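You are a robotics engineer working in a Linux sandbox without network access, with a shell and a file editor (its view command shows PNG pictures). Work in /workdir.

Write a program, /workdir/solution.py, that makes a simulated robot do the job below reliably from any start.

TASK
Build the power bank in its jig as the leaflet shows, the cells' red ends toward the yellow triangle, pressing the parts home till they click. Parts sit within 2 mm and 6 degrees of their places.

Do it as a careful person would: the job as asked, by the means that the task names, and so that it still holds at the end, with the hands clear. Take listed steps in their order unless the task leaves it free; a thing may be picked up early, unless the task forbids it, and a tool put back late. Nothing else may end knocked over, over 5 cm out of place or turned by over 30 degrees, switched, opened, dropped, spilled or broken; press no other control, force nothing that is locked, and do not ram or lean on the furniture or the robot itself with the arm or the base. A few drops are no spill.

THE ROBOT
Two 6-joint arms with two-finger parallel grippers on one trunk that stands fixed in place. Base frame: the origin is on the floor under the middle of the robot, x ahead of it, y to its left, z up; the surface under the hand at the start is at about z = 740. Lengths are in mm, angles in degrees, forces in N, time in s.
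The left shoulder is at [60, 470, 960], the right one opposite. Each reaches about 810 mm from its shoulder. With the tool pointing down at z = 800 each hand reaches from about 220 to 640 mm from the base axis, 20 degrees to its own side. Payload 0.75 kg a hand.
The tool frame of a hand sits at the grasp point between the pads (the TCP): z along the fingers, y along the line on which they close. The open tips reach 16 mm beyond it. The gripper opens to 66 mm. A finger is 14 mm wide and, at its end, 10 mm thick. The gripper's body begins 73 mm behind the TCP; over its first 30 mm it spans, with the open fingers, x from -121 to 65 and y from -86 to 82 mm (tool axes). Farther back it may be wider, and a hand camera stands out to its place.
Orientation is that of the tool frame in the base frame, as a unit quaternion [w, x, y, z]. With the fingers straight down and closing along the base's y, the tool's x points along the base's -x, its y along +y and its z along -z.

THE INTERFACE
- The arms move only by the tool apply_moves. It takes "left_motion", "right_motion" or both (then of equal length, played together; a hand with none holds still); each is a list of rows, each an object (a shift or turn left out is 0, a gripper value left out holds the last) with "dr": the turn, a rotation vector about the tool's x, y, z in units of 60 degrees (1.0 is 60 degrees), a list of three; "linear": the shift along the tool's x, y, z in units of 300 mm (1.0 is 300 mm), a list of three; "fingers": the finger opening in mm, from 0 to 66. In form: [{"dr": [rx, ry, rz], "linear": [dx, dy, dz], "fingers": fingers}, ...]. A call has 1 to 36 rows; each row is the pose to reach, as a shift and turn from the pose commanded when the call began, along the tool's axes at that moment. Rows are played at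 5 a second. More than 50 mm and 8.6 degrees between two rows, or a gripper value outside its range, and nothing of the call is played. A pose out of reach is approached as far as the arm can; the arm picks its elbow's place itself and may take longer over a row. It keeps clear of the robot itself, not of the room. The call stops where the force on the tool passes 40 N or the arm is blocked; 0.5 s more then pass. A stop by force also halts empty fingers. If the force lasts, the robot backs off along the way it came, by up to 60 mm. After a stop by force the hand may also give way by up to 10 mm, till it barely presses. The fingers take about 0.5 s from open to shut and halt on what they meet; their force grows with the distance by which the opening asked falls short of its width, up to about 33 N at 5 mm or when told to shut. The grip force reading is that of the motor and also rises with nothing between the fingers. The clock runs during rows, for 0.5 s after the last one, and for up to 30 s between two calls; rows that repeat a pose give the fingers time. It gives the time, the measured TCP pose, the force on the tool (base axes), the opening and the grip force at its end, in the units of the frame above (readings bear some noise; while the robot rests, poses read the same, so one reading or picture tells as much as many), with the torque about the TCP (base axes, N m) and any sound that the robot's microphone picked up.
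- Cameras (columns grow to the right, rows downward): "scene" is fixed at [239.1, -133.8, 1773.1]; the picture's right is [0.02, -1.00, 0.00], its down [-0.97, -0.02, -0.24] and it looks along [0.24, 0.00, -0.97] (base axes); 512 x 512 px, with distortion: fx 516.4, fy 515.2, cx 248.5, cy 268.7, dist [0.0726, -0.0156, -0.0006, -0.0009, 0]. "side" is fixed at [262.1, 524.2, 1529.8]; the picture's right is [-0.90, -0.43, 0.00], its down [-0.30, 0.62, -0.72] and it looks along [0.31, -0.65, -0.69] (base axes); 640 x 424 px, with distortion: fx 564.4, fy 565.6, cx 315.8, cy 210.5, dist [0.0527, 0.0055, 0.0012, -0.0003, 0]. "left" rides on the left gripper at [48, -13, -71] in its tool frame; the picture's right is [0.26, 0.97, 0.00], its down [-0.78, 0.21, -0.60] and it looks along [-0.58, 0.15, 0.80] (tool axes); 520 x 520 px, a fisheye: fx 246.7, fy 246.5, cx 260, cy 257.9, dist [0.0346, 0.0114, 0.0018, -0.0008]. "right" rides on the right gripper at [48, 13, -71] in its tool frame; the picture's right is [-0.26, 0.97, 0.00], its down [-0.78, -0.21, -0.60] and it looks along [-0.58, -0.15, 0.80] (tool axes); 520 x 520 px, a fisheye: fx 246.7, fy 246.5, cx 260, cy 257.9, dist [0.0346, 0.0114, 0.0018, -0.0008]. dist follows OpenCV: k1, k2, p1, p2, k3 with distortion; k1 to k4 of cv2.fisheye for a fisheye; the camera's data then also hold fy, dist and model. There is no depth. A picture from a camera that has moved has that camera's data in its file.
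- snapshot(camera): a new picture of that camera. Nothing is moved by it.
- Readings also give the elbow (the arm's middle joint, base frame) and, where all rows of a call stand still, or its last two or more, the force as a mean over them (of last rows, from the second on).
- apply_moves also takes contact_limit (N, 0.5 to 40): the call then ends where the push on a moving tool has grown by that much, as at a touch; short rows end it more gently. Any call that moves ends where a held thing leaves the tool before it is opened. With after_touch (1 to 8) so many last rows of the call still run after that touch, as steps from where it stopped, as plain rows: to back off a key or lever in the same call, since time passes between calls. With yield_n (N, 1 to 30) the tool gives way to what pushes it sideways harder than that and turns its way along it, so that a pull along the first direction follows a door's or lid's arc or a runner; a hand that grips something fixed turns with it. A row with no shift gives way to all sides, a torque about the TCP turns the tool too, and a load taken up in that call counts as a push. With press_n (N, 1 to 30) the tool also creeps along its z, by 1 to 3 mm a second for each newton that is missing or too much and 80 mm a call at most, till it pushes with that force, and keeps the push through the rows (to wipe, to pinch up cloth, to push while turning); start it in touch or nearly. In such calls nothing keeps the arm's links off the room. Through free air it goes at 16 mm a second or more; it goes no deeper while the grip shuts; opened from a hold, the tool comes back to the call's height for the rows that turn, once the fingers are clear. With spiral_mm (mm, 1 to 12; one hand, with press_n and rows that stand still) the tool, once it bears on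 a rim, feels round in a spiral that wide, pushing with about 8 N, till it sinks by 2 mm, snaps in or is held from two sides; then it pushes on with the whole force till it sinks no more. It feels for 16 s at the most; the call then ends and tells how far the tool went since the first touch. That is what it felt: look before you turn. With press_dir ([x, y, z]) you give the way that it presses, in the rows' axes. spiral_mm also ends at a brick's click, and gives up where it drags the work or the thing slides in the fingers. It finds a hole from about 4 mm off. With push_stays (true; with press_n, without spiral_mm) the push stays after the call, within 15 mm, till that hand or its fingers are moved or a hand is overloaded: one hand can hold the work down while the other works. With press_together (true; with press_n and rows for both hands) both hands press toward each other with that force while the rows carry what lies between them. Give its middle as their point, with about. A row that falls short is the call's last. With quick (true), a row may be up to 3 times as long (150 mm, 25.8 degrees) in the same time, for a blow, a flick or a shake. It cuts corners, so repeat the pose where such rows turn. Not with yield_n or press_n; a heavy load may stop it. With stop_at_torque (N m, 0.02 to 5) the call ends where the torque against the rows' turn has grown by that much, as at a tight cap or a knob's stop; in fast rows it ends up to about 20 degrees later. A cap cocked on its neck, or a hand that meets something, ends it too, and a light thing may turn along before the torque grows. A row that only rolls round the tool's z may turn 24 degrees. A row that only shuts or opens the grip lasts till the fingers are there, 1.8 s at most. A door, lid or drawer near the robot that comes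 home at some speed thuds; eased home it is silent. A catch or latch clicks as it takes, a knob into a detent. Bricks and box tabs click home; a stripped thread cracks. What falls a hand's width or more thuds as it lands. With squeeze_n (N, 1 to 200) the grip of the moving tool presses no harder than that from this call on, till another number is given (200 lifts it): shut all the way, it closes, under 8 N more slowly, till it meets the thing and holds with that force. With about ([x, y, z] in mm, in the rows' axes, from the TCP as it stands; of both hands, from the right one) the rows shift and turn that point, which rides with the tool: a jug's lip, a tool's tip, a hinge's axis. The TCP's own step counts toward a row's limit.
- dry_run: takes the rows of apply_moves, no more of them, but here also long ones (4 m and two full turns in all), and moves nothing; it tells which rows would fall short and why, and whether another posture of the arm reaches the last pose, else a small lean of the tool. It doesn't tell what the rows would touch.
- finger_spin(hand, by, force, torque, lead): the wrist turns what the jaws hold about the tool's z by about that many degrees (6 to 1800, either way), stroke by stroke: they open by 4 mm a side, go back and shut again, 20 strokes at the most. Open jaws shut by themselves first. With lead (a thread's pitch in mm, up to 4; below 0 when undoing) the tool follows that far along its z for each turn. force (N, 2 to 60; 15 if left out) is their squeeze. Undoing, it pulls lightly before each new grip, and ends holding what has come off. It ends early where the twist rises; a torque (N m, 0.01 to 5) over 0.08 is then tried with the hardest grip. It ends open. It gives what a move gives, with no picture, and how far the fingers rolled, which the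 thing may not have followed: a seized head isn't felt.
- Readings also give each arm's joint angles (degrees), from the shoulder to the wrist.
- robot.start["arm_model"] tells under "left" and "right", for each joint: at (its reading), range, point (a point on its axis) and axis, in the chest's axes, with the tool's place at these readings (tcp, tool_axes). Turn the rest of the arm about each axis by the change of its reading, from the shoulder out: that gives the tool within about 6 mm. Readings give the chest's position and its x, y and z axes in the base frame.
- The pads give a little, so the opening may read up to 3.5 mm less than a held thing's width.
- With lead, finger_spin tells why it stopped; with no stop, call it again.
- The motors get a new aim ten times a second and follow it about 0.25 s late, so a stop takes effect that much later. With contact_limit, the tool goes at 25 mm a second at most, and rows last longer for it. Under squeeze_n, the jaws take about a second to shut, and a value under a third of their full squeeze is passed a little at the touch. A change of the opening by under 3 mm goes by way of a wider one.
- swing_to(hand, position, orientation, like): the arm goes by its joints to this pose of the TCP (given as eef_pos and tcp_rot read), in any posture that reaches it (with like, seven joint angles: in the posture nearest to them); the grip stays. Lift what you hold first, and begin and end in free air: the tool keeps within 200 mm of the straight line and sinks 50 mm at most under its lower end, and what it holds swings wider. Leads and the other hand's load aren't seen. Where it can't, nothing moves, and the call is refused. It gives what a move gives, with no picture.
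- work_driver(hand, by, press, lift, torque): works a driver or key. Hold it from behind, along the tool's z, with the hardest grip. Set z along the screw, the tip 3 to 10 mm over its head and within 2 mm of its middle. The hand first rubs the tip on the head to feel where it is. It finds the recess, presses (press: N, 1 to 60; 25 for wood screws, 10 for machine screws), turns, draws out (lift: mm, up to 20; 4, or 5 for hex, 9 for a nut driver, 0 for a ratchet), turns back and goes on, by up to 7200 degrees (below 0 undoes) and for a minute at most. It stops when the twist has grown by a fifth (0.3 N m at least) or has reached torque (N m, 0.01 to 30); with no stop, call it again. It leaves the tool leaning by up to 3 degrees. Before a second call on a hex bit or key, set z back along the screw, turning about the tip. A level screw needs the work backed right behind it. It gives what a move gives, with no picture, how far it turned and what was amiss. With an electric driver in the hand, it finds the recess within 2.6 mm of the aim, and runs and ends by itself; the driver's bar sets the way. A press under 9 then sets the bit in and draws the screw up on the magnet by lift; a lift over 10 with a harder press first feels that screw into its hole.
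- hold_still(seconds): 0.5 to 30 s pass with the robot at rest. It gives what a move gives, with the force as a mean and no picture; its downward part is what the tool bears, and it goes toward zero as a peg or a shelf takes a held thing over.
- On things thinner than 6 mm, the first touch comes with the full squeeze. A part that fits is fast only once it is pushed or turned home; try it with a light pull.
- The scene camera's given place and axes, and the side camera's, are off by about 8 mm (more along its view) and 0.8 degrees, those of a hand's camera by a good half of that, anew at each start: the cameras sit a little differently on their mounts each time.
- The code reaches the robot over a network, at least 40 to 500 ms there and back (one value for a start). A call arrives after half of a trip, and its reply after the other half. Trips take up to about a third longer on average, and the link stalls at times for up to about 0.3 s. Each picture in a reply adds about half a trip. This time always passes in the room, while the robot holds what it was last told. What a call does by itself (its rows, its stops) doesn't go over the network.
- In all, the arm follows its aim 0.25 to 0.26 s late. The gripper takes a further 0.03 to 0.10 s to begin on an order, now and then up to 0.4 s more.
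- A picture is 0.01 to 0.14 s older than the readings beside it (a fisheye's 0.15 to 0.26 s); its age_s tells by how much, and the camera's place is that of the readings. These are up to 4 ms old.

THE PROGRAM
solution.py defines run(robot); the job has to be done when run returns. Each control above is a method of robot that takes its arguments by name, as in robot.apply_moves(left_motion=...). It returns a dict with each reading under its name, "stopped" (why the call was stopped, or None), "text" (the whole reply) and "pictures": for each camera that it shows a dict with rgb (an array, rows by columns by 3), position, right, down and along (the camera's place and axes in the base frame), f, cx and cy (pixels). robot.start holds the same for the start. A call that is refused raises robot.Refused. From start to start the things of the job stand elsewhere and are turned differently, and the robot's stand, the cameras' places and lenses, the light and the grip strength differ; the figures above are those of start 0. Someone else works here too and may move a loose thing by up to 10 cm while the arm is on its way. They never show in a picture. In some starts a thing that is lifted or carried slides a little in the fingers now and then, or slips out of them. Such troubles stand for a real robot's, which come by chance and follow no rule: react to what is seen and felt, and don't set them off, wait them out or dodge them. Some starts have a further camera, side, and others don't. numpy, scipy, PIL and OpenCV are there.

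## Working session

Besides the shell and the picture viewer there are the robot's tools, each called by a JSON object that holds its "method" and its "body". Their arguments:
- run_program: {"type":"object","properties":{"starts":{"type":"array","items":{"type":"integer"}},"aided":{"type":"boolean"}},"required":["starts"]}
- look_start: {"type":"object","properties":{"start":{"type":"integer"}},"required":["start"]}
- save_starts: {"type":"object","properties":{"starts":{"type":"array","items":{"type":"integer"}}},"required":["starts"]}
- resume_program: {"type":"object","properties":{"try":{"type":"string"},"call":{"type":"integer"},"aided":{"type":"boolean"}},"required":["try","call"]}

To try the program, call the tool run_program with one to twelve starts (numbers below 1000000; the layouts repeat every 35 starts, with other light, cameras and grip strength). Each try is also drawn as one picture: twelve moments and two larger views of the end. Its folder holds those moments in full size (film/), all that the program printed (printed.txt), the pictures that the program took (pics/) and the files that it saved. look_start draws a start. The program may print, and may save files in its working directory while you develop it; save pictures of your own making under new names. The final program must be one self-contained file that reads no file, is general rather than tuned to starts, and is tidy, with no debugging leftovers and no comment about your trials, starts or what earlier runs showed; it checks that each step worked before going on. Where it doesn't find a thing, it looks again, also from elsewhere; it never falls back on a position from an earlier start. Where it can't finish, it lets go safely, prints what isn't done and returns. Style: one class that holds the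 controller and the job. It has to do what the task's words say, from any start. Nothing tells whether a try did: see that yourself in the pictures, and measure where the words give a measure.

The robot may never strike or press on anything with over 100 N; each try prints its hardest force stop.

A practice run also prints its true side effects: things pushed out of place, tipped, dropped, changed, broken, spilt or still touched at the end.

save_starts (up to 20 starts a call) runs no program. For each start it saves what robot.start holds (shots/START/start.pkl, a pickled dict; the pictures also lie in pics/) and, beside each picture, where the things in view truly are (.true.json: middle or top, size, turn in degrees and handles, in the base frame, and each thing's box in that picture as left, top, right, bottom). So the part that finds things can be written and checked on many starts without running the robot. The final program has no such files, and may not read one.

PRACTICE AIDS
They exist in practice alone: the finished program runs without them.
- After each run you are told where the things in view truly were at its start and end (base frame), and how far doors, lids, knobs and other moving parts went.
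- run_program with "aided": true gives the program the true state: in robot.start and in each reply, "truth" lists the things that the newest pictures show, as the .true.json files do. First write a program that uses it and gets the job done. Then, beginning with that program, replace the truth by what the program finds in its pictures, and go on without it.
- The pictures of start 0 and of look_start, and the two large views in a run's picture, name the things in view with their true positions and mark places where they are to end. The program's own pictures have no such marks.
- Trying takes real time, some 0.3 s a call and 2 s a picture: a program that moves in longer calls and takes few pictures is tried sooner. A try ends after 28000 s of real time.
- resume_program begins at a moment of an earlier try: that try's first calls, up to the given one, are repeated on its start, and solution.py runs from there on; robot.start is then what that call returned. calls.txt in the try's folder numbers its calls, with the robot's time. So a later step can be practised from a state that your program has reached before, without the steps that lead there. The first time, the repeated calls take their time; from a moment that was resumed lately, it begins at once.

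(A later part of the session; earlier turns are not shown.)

View /workdir/v/a.png

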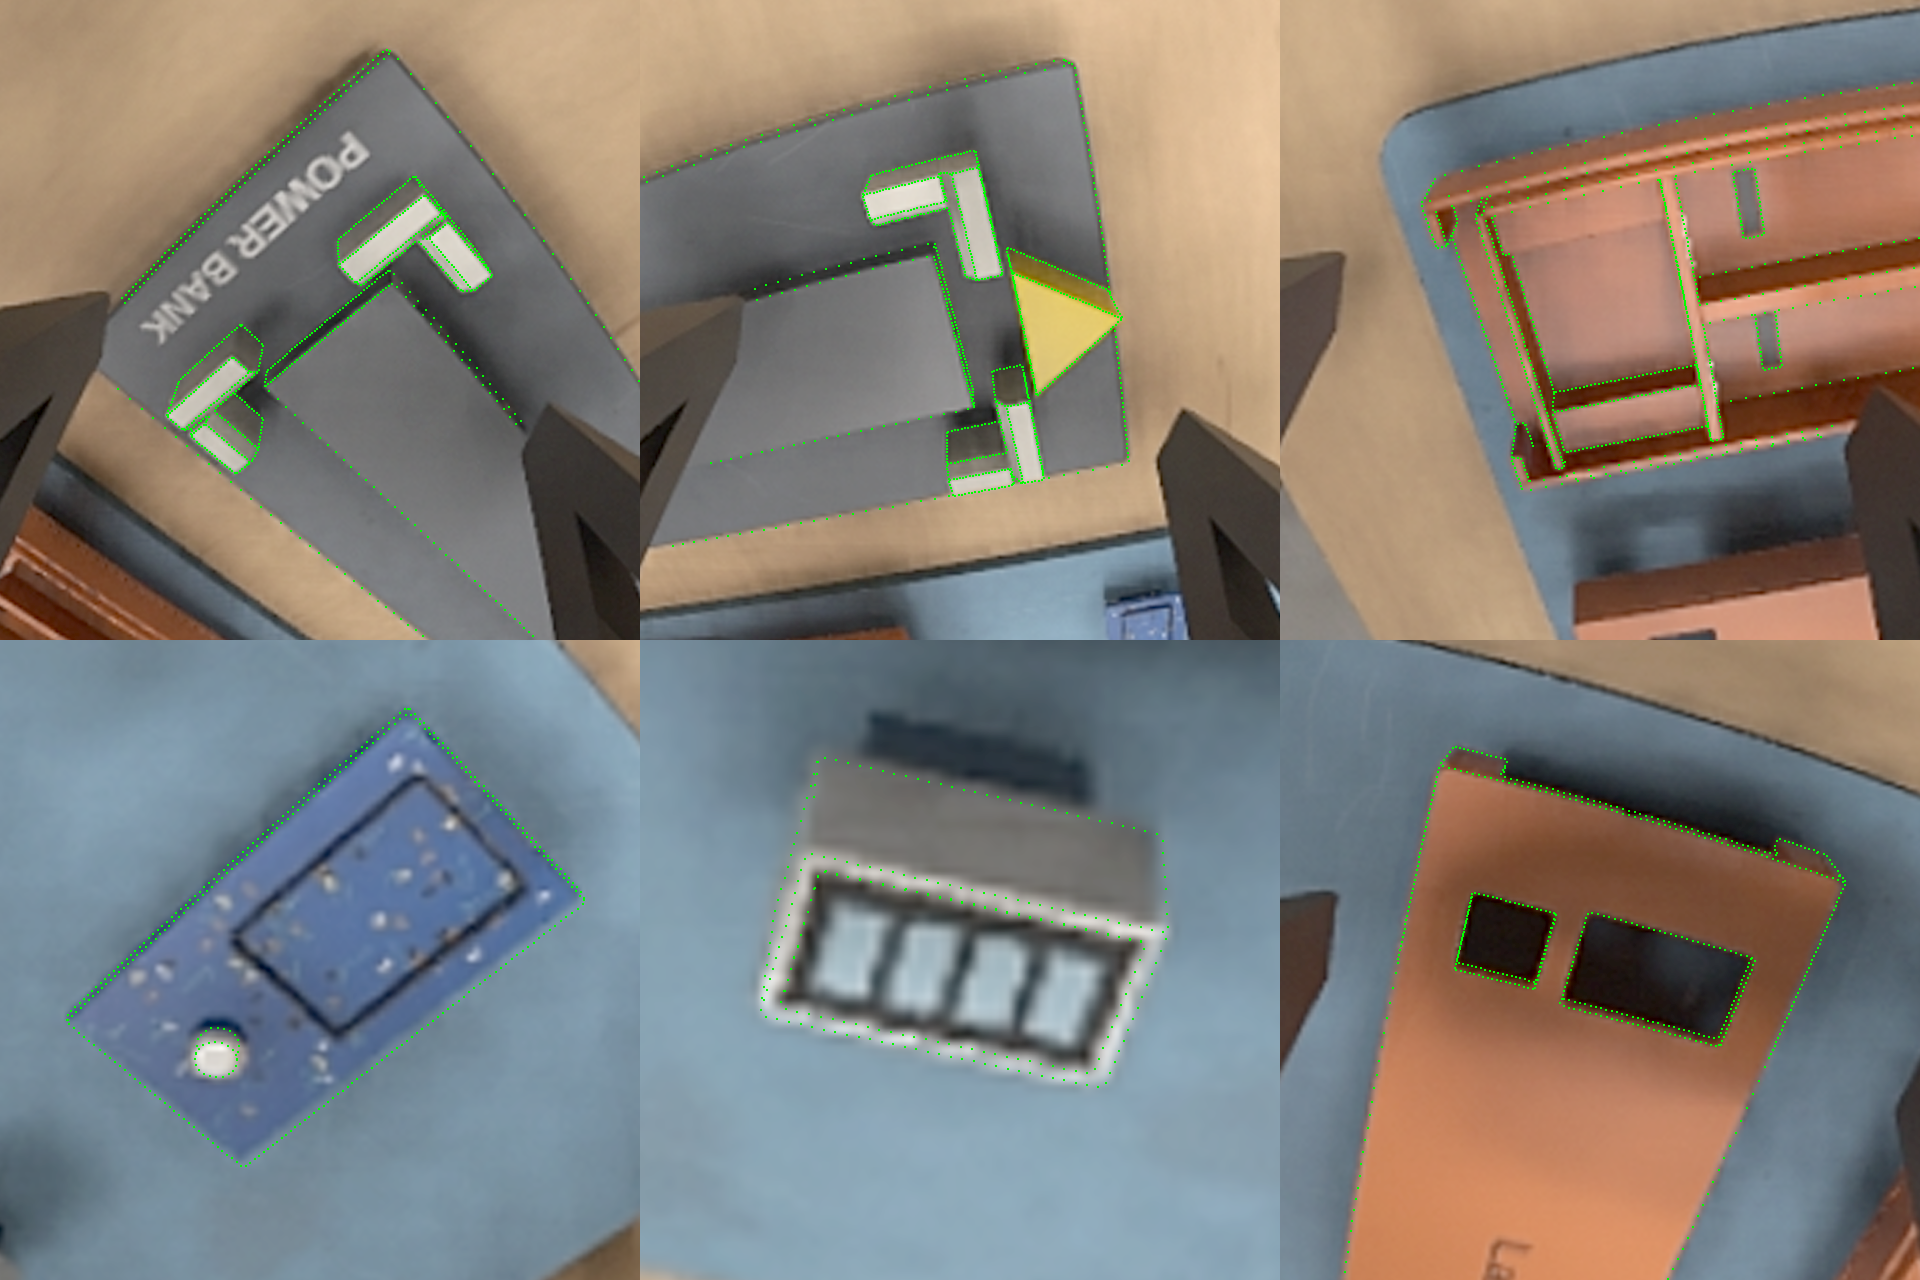

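```bash
cd /workdir && ls -la . src lib runs
```

```text
.:
total 88
drwxr-xr-x  9 agent agent 4096 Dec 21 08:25 .
drwxr-xr-x 22 root  root  4096 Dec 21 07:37 ..
-rw-r--r--  1 agent agent  801 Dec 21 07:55 an1.py
-rw-r--r--  1 agent agent  980 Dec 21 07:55 an2.py
-rw-r--r--  1 agent agent  586 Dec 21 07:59 an3.py
-rw-r--r--  1 agent agent 1841 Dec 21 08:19 an4.py
drwxr-xr-x  3 agent agent 4096 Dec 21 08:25 lib
-rw-r--r--  1 agent agent 8907 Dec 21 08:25 meas.pkl
-rw-r--r--  1 agent agent 3304 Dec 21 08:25 meas.py
drwxr-xr-x  2 agent agent 4096 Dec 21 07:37 pics
drwxr-xr-x  9 agent agent 4096 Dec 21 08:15 runs
-rw-r--r--  1 agent agent 2988 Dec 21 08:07 sfm.py
drwxr-xr-x 37 agent agent 4096 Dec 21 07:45 shots
-rw-r--r--  1 agent agent 1419 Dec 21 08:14 solution.py
drwxr-xr-x  2 agent agent 4096 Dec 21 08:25 src
drwxr-xr-x  3 agent agent 4096 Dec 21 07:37 start0
-rw-r--r--  1 agent agent  978 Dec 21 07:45 tab.py
-rw-r--r--  1 agent agent  766 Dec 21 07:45 tools_montage.py
drwxr-xr-x  2 agent agent 4096 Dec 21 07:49 v

lib:
total 40
drwxr-xr-x 3 agent agent 4096 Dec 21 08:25 .
drwxr-xr-x 9 agent agent 4096 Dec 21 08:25 ..
drwxr-xr-x 2 agent agent 4096 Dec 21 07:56 __pycache__
-rw-r--r-- 1 agent agent 1927 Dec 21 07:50 base.py
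-rw-r--r-- 1 agent agent 1318 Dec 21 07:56 ctl.py
-rw-r--r-- 1 agent agent 1404 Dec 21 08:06 dv.py
-rw-r--r-- 1 agent agent  998 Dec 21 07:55 kin.py
-rw-r--r-- 1 agent agent 1664 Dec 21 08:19 ortho.py
-rw-r--r-- 1 agent agent 1017 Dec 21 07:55 plot.py
-rw-r--r-- 1 agent agent 3998 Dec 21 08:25 pm.py

runs:
total 36
drwxr-xr-x 9 agent agent 4096 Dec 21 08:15 .
drwxr-xr-x 9 agent agent 4096 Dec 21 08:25 ..
drwxr-xr-x 3 agent agent 4096 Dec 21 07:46 003_start5
drwxr-xr-x 4 agent agent 4096 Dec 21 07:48 004_start21
drwxr-xr-x 4 agent agent 4096 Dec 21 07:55 005_start21
drwxr-xr-x 4 agent agent 4096 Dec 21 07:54 005_start8
drwxr-xr-x 4 agent agent 4096 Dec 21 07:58 006_start21
drwxr-xr-x 4 agent agent 4096 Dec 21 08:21 007_start22
drwxr-xr-x 4 agent agent 4096 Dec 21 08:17 008_start16

src:
total 32
drwxr-xr-x 2 agent agent  4096 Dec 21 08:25 .
drwxr-xr-x 9 agent agent  4096 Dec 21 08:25 ..
-rw-r--r-- 1 agent agent  2230 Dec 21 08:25 a_head.py
-rw-r--r-- 1 agent agent  2466 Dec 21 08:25 b_solids.py
-rw-r--r-- 1 agent agent 12612 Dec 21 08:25 d_vision.py
```

```bash
cd /workdir && cat src/a_head.py src/b_solids.py src/d_vision.py
```

```text
"""Builds the power bank in its jig.

Every part is described by a few convex solids. Their edges are fitted to the
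pictures of the hand cameras, which gives the place of a part, its seat in the
fingers and the place of the jig. The same fits calibrate the arms. The joints'
friction is compensated in joint space.

Lengths are in mm; poses are 4 x 4 matrices; angles are in radians unless a
function says otherwise.
"""
from itertools import product
from types import SimpleNamespace as Record

import cv2
import numpy as np
from scipy.spatial import ConvexHull

cv2.setNumThreads(1)

DEG = np.pi / 180
UP = np.array([0.0, 0.0, 1.0])
TABLE = 740.0


# ---------------------------------------------------------------- rigid poses

def shift(x=0.0, y=0.0, z=0.0):
    pose = np.eye(4)
    pose[:3, 3] = x, y, z
    return pose


def twist(step):
    """The pose that turns by the rotation vector step[3:] and shifts by step[:3]."""
    pose = shift(*step[:3])
    pose[:3, :3] = cv2.Rodrigues(np.array(step[3:], float))[0]
    return pose


def turn(x=0.0, y=0.0, z=0.0):
    """The pose that turns by a rotation vector given in degrees."""
    return twist([0, 0, 0, x * DEG, y * DEG, z * DEG])


def untwist(pose):
    rot = pose[:3, :3]
    axis = np.array([rot[2, 1] - rot[1, 2], rot[0, 2] - rot[2, 0], rot[1, 0] - rot[0, 1]]) / 2
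    sine, cosine = np.linalg.norm(axis), (np.trace(rot) - 1) / 2
    if cosine < -0.99:
        return np.r_[pose[:3, 3], cv2.Rodrigues(rot)[0].ravel()]
    return np.r_[pose[:3, 3], axis * np.arctan2(sine, cosine) / max(sine, 1e-12)]


def inverse(pose):
    result = np.eye(4)
    result[:3, :3] = pose[:3, :3].T
    result[:3, 3] = -pose[:3, :3].T @ pose[:3, 3]
    return result


def apply(pose, points):
    return np.asarray(points, float) @ pose[:3, :3].T + pose[:3, 3]


def unit(vectors):
    return vectors / np.maximum(np.linalg.norm(vectors, axis=-1, keepdims=True), 1e-12)


def heading(pose):
    """The direction of a pose's x axis on the table, in degrees."""
    return np.arctan2(pose[1, 0], pose[0, 0]) / DEG


def spread(*sigmas):
    """Standard deviations of three shifts in mm and three turns in degrees."""
    return np.array(sigmas, float) * [1, 1, 1, DEG, DEG, DEG]


# --------------------------------------------------------------------- solids

def box(x0, x1, y0, y1, z0, z1):
    return np.array(list(product((x0, x1), (y0, y1), (z0, z1))), float)


def slab(length, width, z0, z1, radius=0.0):
    """A centred block whose upright edges may be rounded."""
    if not radius:
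        return box(-length / 2, length / 2, -width / 2, width / 2, z0, z1)
    return np.array([(sx * (length / 2 - radius + radius * np.cos(a)),
                      sy * (width / 2 - radius + radius * np.sin(a)), z)
                     for sx, sy, z in product((1, -1), (1, -1), (z0, z1))
                     for a in np.linspace(0, np.pi / 2, 5)])


def rod(*rings, axis=2, at=(0, 0, 0)):
    """A solid of revolution from rings, each a radius and a place along the axis."""
    angles = np.arange(20) * np.pi / 10
    points = np.array([(1.008 * r * np.cos(a), 1.008 * r * np.sin(a), z)
                       for r, z in rings for a in angles])
    return np.roll(points, axis + 1, axis=1) + at


def mirrored(points, *axes):
    copies = [np.array(points, float)]
    for axis in axes:
        copies += [copy * np.where(np.arange(3) == axis, -1, 1) for copy in copies]
    return copies


def shape(*groups):
    """Faces and edges of convex solids; a group is a colour followed by corner lists."""
    planes, colours, starts, edges, solids = [], [], [], [], []
    for colour, *members in groups:
        for corners in members:
            hull = ConvexHull(corners)
            faces = []
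            for plane in hull.equations:
                if not any(np.abs(plane - face).max() < 1e-5 for face in faces):
                    faces.append(plane)
            faces = np.array(faces)
            lies_on = np.abs(corners @ faces[:, :3].T + faces[:, 3]) < 1e-5
            shared = lies_on.T.astype(int) @ lies_on
            for i, j in zip(*np.nonzero(np.triu(shared >= 2, 1))):
                ends = corners[lies_on[:, i] & lies_on[:, j]]
                edges.append([ends[0], ends[-1], faces[i, :3], faces[j, :3]])
            starts.append(len(planes))
            planes += list(faces)
            colours += [colour] * len(faces)
            solids.append(corners)
    corners = np.vstack(solids)
    return Record(planes=np.array(planes, np.float32), colours=np.array(colours, float),
                  starts=np.array(starts), edges=np.array(edges), solids=solids,
                  low=corners.min(0), high=corners.max(0))


# --------------------------------------------------------------------- vision

OPPONENT = np.array([[0.3, 0.3, 0.3], [0.9, -0.9, 0.0], [0.5, 0.5, -1.0]], np.float32)


def camera_pose(picture):
    left, _, right = np.linalg.svd(np.array([picture[k] for k in ("right", "down", "along")], float).T)
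    pose = shift(*picture["position"])
    pose[:3, :3] = left @ right
    return pose


def view_of(picture):
    """A picture with its lens and the pose of its camera."""
    rgb = np.ascontiguousarray(picture["rgb"][..., :3])
    return Record(rgb=rgb, tones=rgb.astype(np.float32) @ OPPONENT.T, pose=camera_pose(picture),
                  fisheye=picture.get("model") == "fisheye",
                  dist=np.r_[picture.get("dist", []), np.zeros(5)][:5],
                  focal=np.array([picture["f"], picture.get("fy", picture["f"])], float),
                  centre=np.array([picture["cx"], picture["cy"]], float),
                  usable=np.ones(rgb.shape[:2], np.uint8), fingers=[])


def project(view, points):
    """The pixels of points in the base frame."""
    local = (points - view.pose[:3, 3]) @ view.pose[:3, :3]
    k = view.dist
    if view.fisheye:
        radius = np.hypot(local[..., 0], local[..., 1]) + 1e-9
        angle = np.arctan2(radius, local[..., 2])
        square = np.minimum(angle * angle, 2.5)
        bent = angle * (1 + square * (k[0] + square * (k[1] + square * (k[2] + square * k[3]))))
        flat = local[..., :2] * (bent / radius)[..., None]
    else:
        depth = np.maximum(local[..., 2], 1.0)
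        x, y = local[..., 0] / depth, local[..., 1] / depth
        square = np.minimum(x * x + y * y, 1.5)
        scale = 1 + square * (k[0] + square * (k[1] + square * k[4]))
        flat = np.stack([x * scale + 2 * k[2] * x * y + k[3] * (square + 2 * x * x),
                         y * scale + k[2] * (square + 2 * y * y) + 2 * k[3] * x * y], -1)
    return flat * view.focal + view.centre


def sample(image, pixels, mode=cv2.INTER_LINEAR):
    """An image's values at a two-dimensional array of pixels."""
    return cv2.remap(image, pixels.astype(np.float32), None, mode)


def in_sight(view, pixels):
    return sample(view.usable, pixels[None], cv2.INTER_NEAREST)[0] > 0


def body(model, pose):
    return Record(model=model, pose=pose)


def cast(bodies, origin, rays):
    """The depth, shaded colour and index of the body that each ray meets first."""
    depth = np.full(len(rays), np.inf)
    colour = np.zeros((len(rays), 3))
    owner = np.full(len(rays), -1)
    for index, thing in enumerate(bodies):
        model, rot = thing.model, thing.pose[:3, :3]
        start, along = (origin - thing.pose[:3, 3]) @ rot, rays @ rot + 1e-9
        first, second = (model.low - start) / along, (model.high - start) / along
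        enter, leave = np.minimum(first, second).max(1), np.maximum(first, second).min(1)
        near = np.flatnonzero((enter <= leave + 1e-3) & (leave > 0) & (enter < depth))
        height = (model.planes[:, :3] @ start + model.planes[:, 3]).astype(np.float32)[:, None]
        for begin in range(0, len(near), 2000):
            chosen = near[begin:begin + 2000]
            slope = model.planes[:, :3] @ along[chosen].T.astype(np.float32)
            slope[slope == 0] = 1e-9
            reach = -height / slope
            entries = np.where(slope < 0, reach, np.float32(-1))
            enter = np.maximum.reduceat(entries, model.starts)
            leave = np.minimum.reduceat(np.where(slope > 0, reach, np.float32(1e9)), model.starts)
            enter = np.where((enter < leave) & (enter > 0), enter, np.inf).min(0)
            hit = enter < depth[chosen]
            face = np.abs(entries[:, hit] - enter[hit]).argmin(0)
            light = 0.62 + 0.38 * np.clip(model.planes[face, :3] @ rot[2], -0.3, 1)
            chosen = chosen[hit]
            depth[chosen], owner[chosen] = enter[hit], index
            colour[chosen] = model.colours[face] * light[:, None]
    return depth, colour, owner


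def outline(view, group, others, spacing=3.0):
    """Points on the visible edges of a group of bodies, with the contrast expected there."""
    origin = view.pose[:3, 3]
    points, tangents = [], []
    for thing in group:
        edges = thing.model.edges @ thing.pose[:3, :3].T
        first, last = edges[:, 0] + thing.pose[:3, 3], edges[:, 1] + thing.pose[:3, 3]
        facing = np.einsum("ijk,ik->ij", edges[:, 2:], origin - first) > 0
        crease = np.einsum("ij,ij->i", edges[:, 2], edges[:, 3]) < 0.85
        drawn = (facing[:, 0] != facing[:, 1]) | (crease & facing[:, 0])
        first, last = first[drawn], last[drawn]
        length = np.linalg.norm(project(view, last) - project(view, first), axis=1)
        count = np.where(length > 0.8, np.clip(np.round(length / spacing), 1, 70), 0).astype(int)
        edge = np.repeat(np.arange(len(count)), count)
        part = (np.arange(len(edge)) - np.repeat(np.cumsum(count) - count, count) + 0.5) / count[edge]
        points.append(first[edge] + part[:, None] * (last - first)[edge])
        tangents.append(unit(last - first)[edge])
    points, tangents = np.vstack(points), np.vstack(tangents)
    if len(points):
        seen = in_sight(view, project(view, points))
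        points, tangents = points[seen], tangents[seen]
    bodies = group + others + view.fingers
    distance = np.linalg.norm(points - origin, axis=1)
    rays = (points - origin) / distance[:, None]
    aside = unit(np.cross(rays, tangents)) / view.focal[0]
    seen = cast(bodies, origin, rays)[0] > distance - 0.15
    points, tangents, rays, aside = points[seen], tangents[seen], rays[seen], aside[seen]
    _, colour, owner = cast(bodies, origin, np.vstack([rays + 0.8 * aside, rays - 0.8 * aside]))
    colour, owner = colour.reshape(2, -1, 3), owner.reshape(2, -1)
    contrast = (colour[0] - colour[1]) @ OPPONENT.T
    strength = np.linalg.norm(contrast, axis=1)
    keep = (strength > 7) & (owner >= 0).all(0) & (owner < len(group)).any(0)
    return Record(points=points[keep], tangents=tangents[keep], contrast=unit(contrast[keep]),
                  weight=np.minimum(strength[keep] / 45, 1.0), view=view)


def edge_normals(edges, motion):
    """The pixels of moved edge points and the directions across their edges."""
    view = edges.view
    points, tangents = apply(motion, edges.points), edges.tangents @ motion[:3, :3].T
    pixels = project(view, points)
    along = unit(project(view, points + 0.1 * tangents) - pixels)
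    return pixels, along, np.stack([-along[:, 1], along[:, 0]], 1)


def edge_response(change, contrast):
    """How well changes of tone agree with the expected contrast, from 0 to 1."""
    agreed = np.maximum((change * contrast).sum(-1), 0)
    return agreed * agreed / ((np.linalg.norm(change, axis=-1) + 1e-3) * (agreed + 14))


def probe(edges, motion, reach):
    """For each edge point, the three best edges in the picture within reach pixels."""
    pixels, along, across = edge_normals(edges, motion)
    steps = np.arange(-2 * reach - 3, 2 * reach + 4) / 2
    line = pixels[:, None] + steps[:, None] * across[:, None]
    profile = sum(sample(edges.view.tones, line + side * along[:, None]) for side in (-1, 0, 1)) / 3
    change = (profile[:, 4:] + profile[:, 3:-1] - profile[:, 1:-3] - profile[:, :-4]) / 1.5
    slope = (change * edges.contrast[:, None]).sum(-1)
    before, middle, after = slope[:, :-2], slope[:, 1:-1], slope[:, 2:]
    quality = edge_response(change, edges.contrast[:, None])[:, 1:-1]
    quality = quality * ((middle >= before) & (middle > after) & (middle > 3))
    place = steps[3:-3] + 0.25 * (after - before) / np.maximum(2 * middle - before - after, 1e-6)
    best = np.argsort(-quality, axis=1)[:, :3]
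    return Record(pixels=pixels, across=across, place=np.take_along_axis(place, best, 1),
                  quality=np.take_along_axis(quality, best, 1))


def best_slide(edges, reach):
    """The shift in the base frame, across the line of sight, that best lays edges on the picture."""
    view = edges.view
    pick = np.unique(np.linspace(0, len(edges.points) - 1, 220).astype(int))
    points, weight = edges.points[pick], edges.weight[pick]
    pixels, _, across = (values[pick] for values in edge_normals(edges, np.eye(4)))
    middle = np.average(points, 0, np.linalg.norm(points - view.pose[:3, 3], axis=1) ** -2)
    sight = middle - view.pose[:3, 3]
    size = np.linalg.norm(sight) / view.focal[0]
    first = unit(np.cross(sight, view.pose[:3, 1]))
    axes = np.array([first, unit(np.cross(sight, first))]) * size
    flow = np.stack([project(view, points + axis) - pixels for axis in axes], 1)
    stride = max(1.0, reach / size / 18)
    steps = np.arange(-reach / size, reach / size + 1e-6, stride)
    grid = np.array([step for step in product(steps, steps) if np.hypot(*step) <= reach / size] or [(0, 0)])
    moved = pixels[:, None] + grid @ flow
    aside = (0.7 + 0.6 * stride) * across[:, None]
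    change = sample(view.tones, moved + aside) - sample(view.tones, moved - aside)
    score = weight @ edge_response(change, edges.contrast[pick, None])
    score *= 1 - 0.1 * (grid ** 2).sum(1) * (size / reach) ** 2
    return grid[score.argmax()] @ axes


def edge_slopes(edges, motion, across, handle):
    """How far each point moves across its edge for the six motions of the handle frame."""
    points = apply(motion, edges.points)
    pixels = project(edges.view, points)
    gradient = np.stack([((project(edges.view, points + 0.05 * axis) - pixels) * across).sum(1) / 0.05
                         for axis in handle[:3, :3].T], 1)
    return np.hstack([gradient, np.cross(apply(inverse(handle), points), gradient)])


def matches(found, offset, width):
    """The distance to the likeliest edge of each point, and the trust it deserves."""
    errors = found.place - offset[:, None]
    trust = found.quality / (1 + (errors / width) ** 2) ** 2
    best = trust.argmax(1)[:, None]
    return np.take_along_axis(errors, best, 1)[:, 0], np.take_along_axis(trust, best, 1)[:, 0]


def fit(views, group, others, handle, sigma, search=0.0, reaches=(6, 3, 2), start=None):
    """Moves a group of bodies onto its edges in the views.

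    The motion is sought in the frame handle, where sigma tells how far it may be expected
    to go. search is how far to look for the group first. The result holds the motion, the
    share of the edges that was found, and what the pictures alone tell about the motion.
    """
    def motion_of(values):
        return handle @ twist(values) @ inverse(handle)

    def traced(values):
        moved = [body(thing.model, motion_of(values) @ thing.pose) for thing in group]
        sets = [outline(view, moved, others) for view in views]
        return [edges for edges in sets if len(edges.points) >= 8], inverse(motion_of(values))

    step = np.zeros(6) if start is None else np.array(start, float)
    result = Record(motion=np.eye(4), step=step, score=0.0, count=0, handle=handle,
                    information=np.zeros((6, 6)), pull=np.zeros(6))
    sets, back = traced(step)
    if sets and search:
        step[:3] += best_slide(sets[-1], search) @ handle[:3, :3]
        sets, back = traced(step)
    for stage, reach in enumerate(reaches):
        if stage == len(reaches) - 1 and stage:
            sets, back = traced(step)
        if not sets:
            return result
        found = [probe(edges, motion_of(step) @ back, reach) for edges in sets]
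        for width in (0.7 * reach, 0.5 * reach, 0.4 * reach, 0.35 * reach):
            information, pull, agreed, total = np.zeros((6, 6)), np.zeros(6), 0.0, 0.0
            motion = motion_of(step) @ back
            for edges, hits in zip(sets, found):
                offset = ((project(edges.view, apply(motion, edges.points)) - hits.pixels) * hits.across).sum(1)
                errors, trust = matches(hits, offset, width)
                slopes = edge_slopes(edges, motion, hits.across, shift(*(handle[:3, :3] @ step[:3])) @ handle)
                weight = trust * edges.weight / (0.3 + 0.5 * width ** 2)
                information += slopes.T @ (slopes * weight[:, None])
                pull += slopes.T @ (weight * errors)
                agreed += edges.weight @ np.minimum(matches(hits, offset, 1.5)[1] / 0.6, 1)
                total += edges.weight.sum()
            step = step + np.linalg.solve(information + np.diag(sigma ** -2.0), pull - step / sigma ** 2)
    result.motion, result.step, result.score, result.count = motion_of(step), step, agreed / total, total
    result.information, result.pull = information, step / sigma ** 2
    return result
```

```bash
cd /workdir && cat lib/base.py lib/kin.py lib/ctl.py lib/pm.py lib/dv.py tools_montage.py
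```

```text
import numpy as np, pickle, time
from scipy.spatial.transform import Rotation as Rot
def pose(r,h):
    q=r[h+'_tcp_rot']; return np.array(r[h+'_eef_pos'],float), Rot.from_quat([q[1],q[2],q[3],q[0]]).as_matrix()
DOWN=np.diag([-1.,1,-1])
def ori(yaw=0,pitch=0,roll=0):
    return Rot.from_euler('z',yaw,degrees=True).as_matrix()@Rot.from_euler('y',-pitch,degrees=True).as_matrix()@Rot.from_euler('x',roll,degrees=True).as_matrix()@DOWN
class X:
    def __init__(s,robot):
        s.robot=robot; s.r=robot.start; s.log=[]
        s.cmd={h:(pose(s.r,h)[0],DOWN.copy()) for h in('left','right')}
        s.rec('start')
    def rec(s,tag):
        s.log.append(dict(tag=tag,cmd=dict(s.cmd),r={k:v for k,v in s.r.items() if k not in('pictures','truth')}))
    def save(s): pickle.dump(s.log,open('log.pkl','wb'))
    def path(s,h,poses,tag='',fingers=None,**kw):
        p0,R0=s.cmd[h]
        rows=[dict(linear=[float(v) for v in R0.T@(np.array(p,float)-p0)/300],dr=[float(v) for v in Rot.from_matrix(R0.T@R).as_rotvec(degrees=True)/60]) for p,R in poses]
        if fingers is not None:
            for r in rows:r['fingers']=fingers
        s.r=s.robot.apply_moves(**{h+'_motion':rows},**kw)
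        s.cmd[h]=(np.array(poses[-1][0],float),poses[-1][1]); s.rec(tag)
        if s.r['stopped']: print('STOP',s.r['stopped'])
    def go(s,h,p,R,tag='',step=30,**kw):
        p0,R0=s.cmd[h]; p=np.array(p,float)
        w=Rot.from_matrix(R0.T@R).as_rotvec()
        n=int(max(1,np.ceil(np.linalg.norm(p-p0)/step),np.ceil(np.degrees(np.linalg.norm(w))/7)))
        s.path(h,[(p0+(p-p0)*(i+1)/n,R0@Rot.from_rotvec(w*(i+1)/n).as_matrix()) for i in range(n)],tag,**kw)
    def hold(s,t,tag='hold'):
        s.r=s.robot.hold_still(seconds=t); s.rec(tag)
    def snap(s,cam,tag=''):
        r=s.robot.snapshot(camera=cam); s.log.append(dict(tag='pic'+tag,cmd=dict(s.cmd),r=s.log[-1]['r'],pic=r['pictures'][cam],cam=cam,truth=r.get('truth')))
import numpy as np
from scipy.spatial.transform import Rotation as Rot
IDX=[0,1,3,4,5,6]
class Kin:
    def __init__(s,m,chest=(0,0,960.)):
        s.at=np.radians(np.array(m['at']))[IDX]; s.pt=np.array(m['point'])[IDX]+chest
        a=np.array(m['axis'])[IDX]; s.ax=a/np.linalg.norm(a,axis=1)[:,None]
        s.tcp=np.array(m['tcp'])+chest; U,_,V=np.linalg.svd(np.array(m['tool_axes']).T); s.R=U@V
    def fk(s,q):
        R=np.eye(3);t=np.zeros(3);A=[];P=[]
        for i in range(6):
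            A.append(R@s.ax[i]);P.append(R@s.pt[i]+t)
            Ri=Rot.from_rotvec(s.ax[i]*(q[i]-s.at[i])).as_matrix()
            t=t+R@(s.pt[i]-Ri@s.pt[i]);R=R@Ri
        p=R@s.tcp+t;A=np.array(A)
        return p,R@s.R,np.vstack([np.cross(A,p-np.array(P)).T,A.T])
    def ik(s,p,R,q):
        q=q.copy()
        for _ in range(30):
            p1,R1,J=s.fk(q);e=np.r_[p-p1,Rot.from_matrix(R@R1.T).as_rotvec()]
            d=np.linalg.solve(J,e);q+=d
            if abs(d).max()<1e-8:break
        return q
from lib.base import *; from lib.kin import *
BAND=np.radians([.15,1.05,.48,.15,.28,.17])
class Y(X):
    def __init__(s,robot):
        X.__init__(s,robot)
        s.K={h:Kin(robot.start['arm_model'][h]) for h in('left','right')}
        s.c={h:np.radians([0,-.5,.15,0,-.87,0]) for h in s.K}; s.b={h:BAND.copy() for h in s.K}
    def q(s,h): return s.K[h].ik(*pose(s.r,h),np.radians(s.r[h+'_joint angles'])[IDX])
    def qc(s,h): return s.K[h].ik(*s.cmd[h],s.q(h))
    def jpath(s,h,qs,tag='',**kw): s.path(h,[s.K[h].fk(q)[:2] for q in qs],tag,**kw)
    def calib(s,h):
        q=s.qc(h);E=[]
        for sg in(1,-1,1,-1):
            d=sg*(BAND+np.radians(.5))*[1,1,-1,1,1,1]
            s.jpath(h,[q+d*.0,q+d*.6,q+d,q+d],'cal');E.append((q+d-s.q(h)))
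        E=np.array(E);s.c[h]=E.mean(0);s.b[h]=abs(E[0]+E[2]-E[1]-E[3])/4
        print(h,'c',np.degrees(s.c[h]).round(2),'b',np.degrees(s.b[h]).round(2))
    def fine(s,h,p,R,tag='fine',hold=2,**kw):
        q=s.q(h);qt=s.K[h].ik(np.array(p,float),R,q);d=qt-q
        push=s.b[h]*np.clip(d/np.radians(.04),-1,1)
        n=int(np.ceil(np.degrees(abs(d)).max()/1.0))
        qs=[q+s.c[h]+push+d*(i+1)/n for i in range(n)]+[qt+s.c[h]+push]*hold+[qt+s.c[h]]
        s.jpath(h,qs,tag,**kw)
        s.log[-1].update(q0=q,qt=qt,q1=s.q(h))
        return pose(s.r,h)[0]-p
# parametric models for measuring
import sys;sys.path.insert(0,'/workdir')
exec(open('/workdir/src/a_head.py').read()+open('/workdir/src/b_solids.py').read()+open('/workdir/src/d_vision.py').read())
WOOD,BLUE,ORANGE,DARK,GREY,WHITE,YELLOW,BLACK=(205,165,115),(85,125,155),(190,100,55),(72,78,88),(92,93,95),(215,210,198),(205,170,35),(42,41,42)
FLOOR=(150,75,45);GREEN=(70,135,70);RED=(200,40,35);SILVER=(175,175,178);NAVY=(40,65,130)
PAR=dict(
jig=dict(L=114,W=42,h=10,rx=83.5,ry=16.5,rz=18,gx0=88.4,gx1=95.5,gy0=24.4,gy1=31,ex=76,ey=11,gz=24,gc=21,cw=3,t0=96.5,t1=113,tw=12,tz=26.6),
lower=dict(f=2,wy=22.4,wz=10.5,ly0=20.7,ly1=22,lz=13.5,lx0=-80.5,lx1=80,sx=86.6,sy=17.7,a0=-82.2,a1=-80.6,az=11.5,b0=-58,b1=-56,bz=11,c0=10,c1=12.2,d0=78.3,d1=81.2,dz=10.5,m=1.4,mz=10,ey=12,ez=8,L=88,W=24,mn=-46.7,pl=0.2,pitch=68.3),
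upper=dict(L=88,W=24,h=11,wx0=-78,wx1=-60.5,wy0=-5.5,wy1=19,bx0=-75,bx1=-63.5,by0=-19,by1=-8,t=2,sy=17.7),
pcb=dict(L=11,W=20,h=1.6,fx=7.2,fy0=-4.5,fy1=17.8,fw=.9,fz=3,sy=-13,sr=2.5,sz=5),
indicator=dict(L=6,W=10,h=10,l=5,w=9),
panel=dict(t=3,W=17.4,h=18.6,tt=.9,tw=19.5,tz=18.6),
board=dict(L=150,W=140,h=5,r=8),
)
def groups(name,p):
    p=Record(**p)
    if name=='jig':
        end=np.vstack([box(p.gx0,p.gx1,p.ey,p.gy1,p.h,p.gc),box(p.gx0+p.cw,p.gx1,p.ey,p.gy1,p.gz,p.gz)[::2]])
        side=np.vstack([box(p.ex,p.gx0,p.gy0,p.gy1,p.h,p.gc),box(p.ex,p.gx0,p.gy0+p.cw,p.gy1,p.gz,p.gz)[::2]])
        return [(DARK,slab(2*p.L,2*p.W,0,p.h)),(GREY,slab(2*p.rx,2*p.ry,p.h,p.rz)),(WHITE,*mirrored(end,0,1),*mirrored(side,0,1)),
          (YELLOW,np.array([(x,y,z) for x,y in((p.t0,p.tw),(p.t0,-p.tw),(p.t1,0)) for z in(p.h,p.tz)]))]
    if name=='lower':
        marks=[b for d in(0,p.pitch) for m in (box(p.mn+d-1.5,p.mn+d+1.5,6,16,p.f,p.f+.05),box(p.pl+d-1.5,p.pl+d+1.5,6,16,p.f,p.f+.05),box(p.pl+d-5,p.pl+d+5,9.5,12.5,p.f,p.f+.05)) for b in mirrored(m,1)]
        return [(FLOOR,slab(2*p.L,2*p.wy,0,p.f),*mirrored(box(p.a1,p.b0,p.ey,p.ly0,p.f,p.ez),1)),(ORANGE,*mirrored(box(-p.L,p.L,p.wy,p.W,0,p.wz),1),*mirrored(box(p.lx0,p.lx1,p.ly0,p.ly1,p.f,p.lz),1),*mirrored(box(p.sx,p.L,p.sy,p.wy,p.f,p.wz),0,1),
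          box(p.a0,p.a1,-p.ly0,p.ly0,p.f,p.az),box(p.b0,p.b1,-p.ly0,p.ly0,p.f,p.bz),box(p.c0,p.c1,-p.ly0,p.ly0,p.f,p.dz),box(p.d0,p.d1,-p.ly0,p.ly0,p.f,p.dz),box(p.b1,p.d0,-p.m,p.m,p.f,p.mz)),((55,50,48),*marks)]
    if name=='upper':
        z0,z1=p.h-p.t,p.h
        return [(ORANGE,box(-p.L,p.wx0,-p.W,p.W,z0,z1),box(p.wx1,p.L,-p.W,p.W,z0,z1),box(p.wx0,p.wx1,p.wy1,p.W,z0,z1),box(p.wx0,p.wx1,p.by1,p.wy0,z0,z1),box(p.wx0,p.wx1,-p.W,p.by0,z0,z1),
          box(p.wx0,p.bx0,p.by0,p.by1,z0,z1),box(p.bx1,p.wx1,p.by0,p.by1,z0,z1),*mirrored(box(-p.L,p.L,22.4,p.W,0,z0),1),*mirrored(box(86.6,p.L,p.sy,22.4,0,z0),0,1))]
    if name=='pcb':
        return [(NAVY,slab(2*p.L,2*p.W,0,p.h)),((25,25,30),*mirrored(box(p.fx-p.fw,p.fx,p.fy0,p.fy1,p.h,p.fz),0),box(-p.fx,p.fx,p.fy0,p.fy0+p.fw,p.h,p.fz),box(-p.fx,p.fx,p.fy1-p.fw,p.fy1,p.h,p.fz)),(SILVER,rod((p.sr,p.h),(p.sr,p.sz),at=(0,p.sy,0)))]
    if name=='indicator':
        return [(WHITE,slab(2*p.L,2*p.W,0,p.h)),((60,60,62),slab(2*p.l,2*p.w,p.h,p.h+.05))]
    if name=='panel':
        return [(BLACK,slab(2*p.t,2*p.W,0,p.h),slab(2*p.tt,2*p.tw,0,p.tz))]
    if name=='board':
        return [(BLUE,slab(2*p.L,2*p.W,0,p.h,p.r))]
TABLEB=body(shape((WOOD,box(100,1000,-1200,1200,700,740))),np.eye(4))
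def draw(view,bodies,others=(),c=None,span=None,n=560):
    import lib.dv as dv
    e=outline(view,list(bodies),list(others),1.2);px=project(view,e.points)
    if c is None: x0,y0=np.maximum(px.min(0)-12,0).astype(int);s=int(np.ptp(px,axis=0).max()+24)
    else: s=span;x0,y0=(project(view,np.array(c,float))-s/2).astype(int)
    k=n/s;im=cv2.warpAffine(view.rgb[...,::-1],np.array([[k,0,-x0*k],[0,k,-y0*k]],float),(n,n),flags=cv2.INTER_CUBIC)
    im=(255*(im/255.)**.65).astype(np.uint8)
    for p in px:
        u,v=np.round((p-[x0,y0])*k).astype(int)
        if 0<=u<n-1 and 0<=v<n-1:im[v:v+2,u:u+2]=(0,255,0)
    return im
import numpy as np,cv2,pickle,json
from scipy.spatial.transform import Rotation as Rot
from tools_montage import mont
np.set_printoptions(precision=2,suppress=True,linewidth=200)
def camR(pic):
    U,_,V=np.linalg.svd(np.array([pic['right'],pic['down'],pic['along']],float).T);return U@V
def proj_c(pic,P):
    k=pic['dist']
    if pic['model']=='fisheye':
        r=np.hypot(P[...,0],P[...,1])+1e-12;t=np.arctan2(r,P[...,2]);t2=t*t
        s=t*(1+t2*(k[0]+t2*(k[1]+t2*(k[2]+t2*k[3]))))/r
        x,y=P[...,0]*s,P[...,1]*s
    else:
        a,b=P[...,0]/P[...,2],P[...,1]/P[...,2];r2=a*a+b*b;s=1+r2*(k[0]+r2*(k[1]+r2*k[4]))
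        x=a*s+2*k[2]*a*b+k[3]*(r2+2*a*a);y=b*s+k[2]*(r2+2*b*b)+2*k[3]*a*b
    return np.stack([x*pic['f']+pic['cx'],y*pic['fy']+pic['cy']],-1)
def zoom(pic,target,span=60,n=480,gamma=1.0,R=None,C=None):
    R=camR(pic) if R is None else R;C=np.array(pic['position']) if C is None else C
    z=np.array(target,float)-C;d=np.linalg.norm(z);z/=d
    up=-R[:,1]*-1
    x=np.cross(z,up);x/=np.linalg.norm(x);y=np.cross(z,x)
    g=(np.arange(n)-n/2+.5)/n*span/d
    D=z+g[None,:,None]*x+g[:,None,None]*y
    uv=proj_c(pic,D@R).astype(np.float32)
    im=cv2.remap(np.ascontiguousarray(pic['rgb'][...,::-1]),uv[...,0],uv[...,1],cv2.INTER_CUBIC)
    return (255*(im/255.)**gamma).astype(np.uint8)
def pics(run):
    return [l for l in pickle.load(open(run+'/log.pkl','rb')) if 'pic' in l]
import sys,cv2,numpy as np
def mont(files,out,cols,scale=1.0,crop=None,labels=None):
    ims=[]
    for i,f in enumerate(files):
        im=cv2.imread(f) if isinstance(f,str) else f.copy()
        if crop: im=im[crop[1]:crop[3],crop[0]:crop[2]]
        if scale!=1: im=cv2.resize(im,None,fx=scale,fy=scale,interpolation=cv2.INTER_CUBIC if scale>1 else cv2.INTER_AREA)
        im=np.ascontiguousarray(im)
        if labels: cv2.putText(im,str(labels[i]),(4,16),0,0.55,(0,255,255),2)
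        ims.append(im)
    h=max(i.shape[0] for i in ims);w=max(i.shape[1] for i in ims)
    rows=(len(ims)+cols-1)//cols
    M=np.zeros((rows*h,cols*w,3),np.uint8)
    for k,i in enumerate(ims): M[k//cols*h:k//cols*h+i.shape[0],k%cols*w:k%cols*w+i.shape[1]]=i
    cv2.imwrite(out,M)
```

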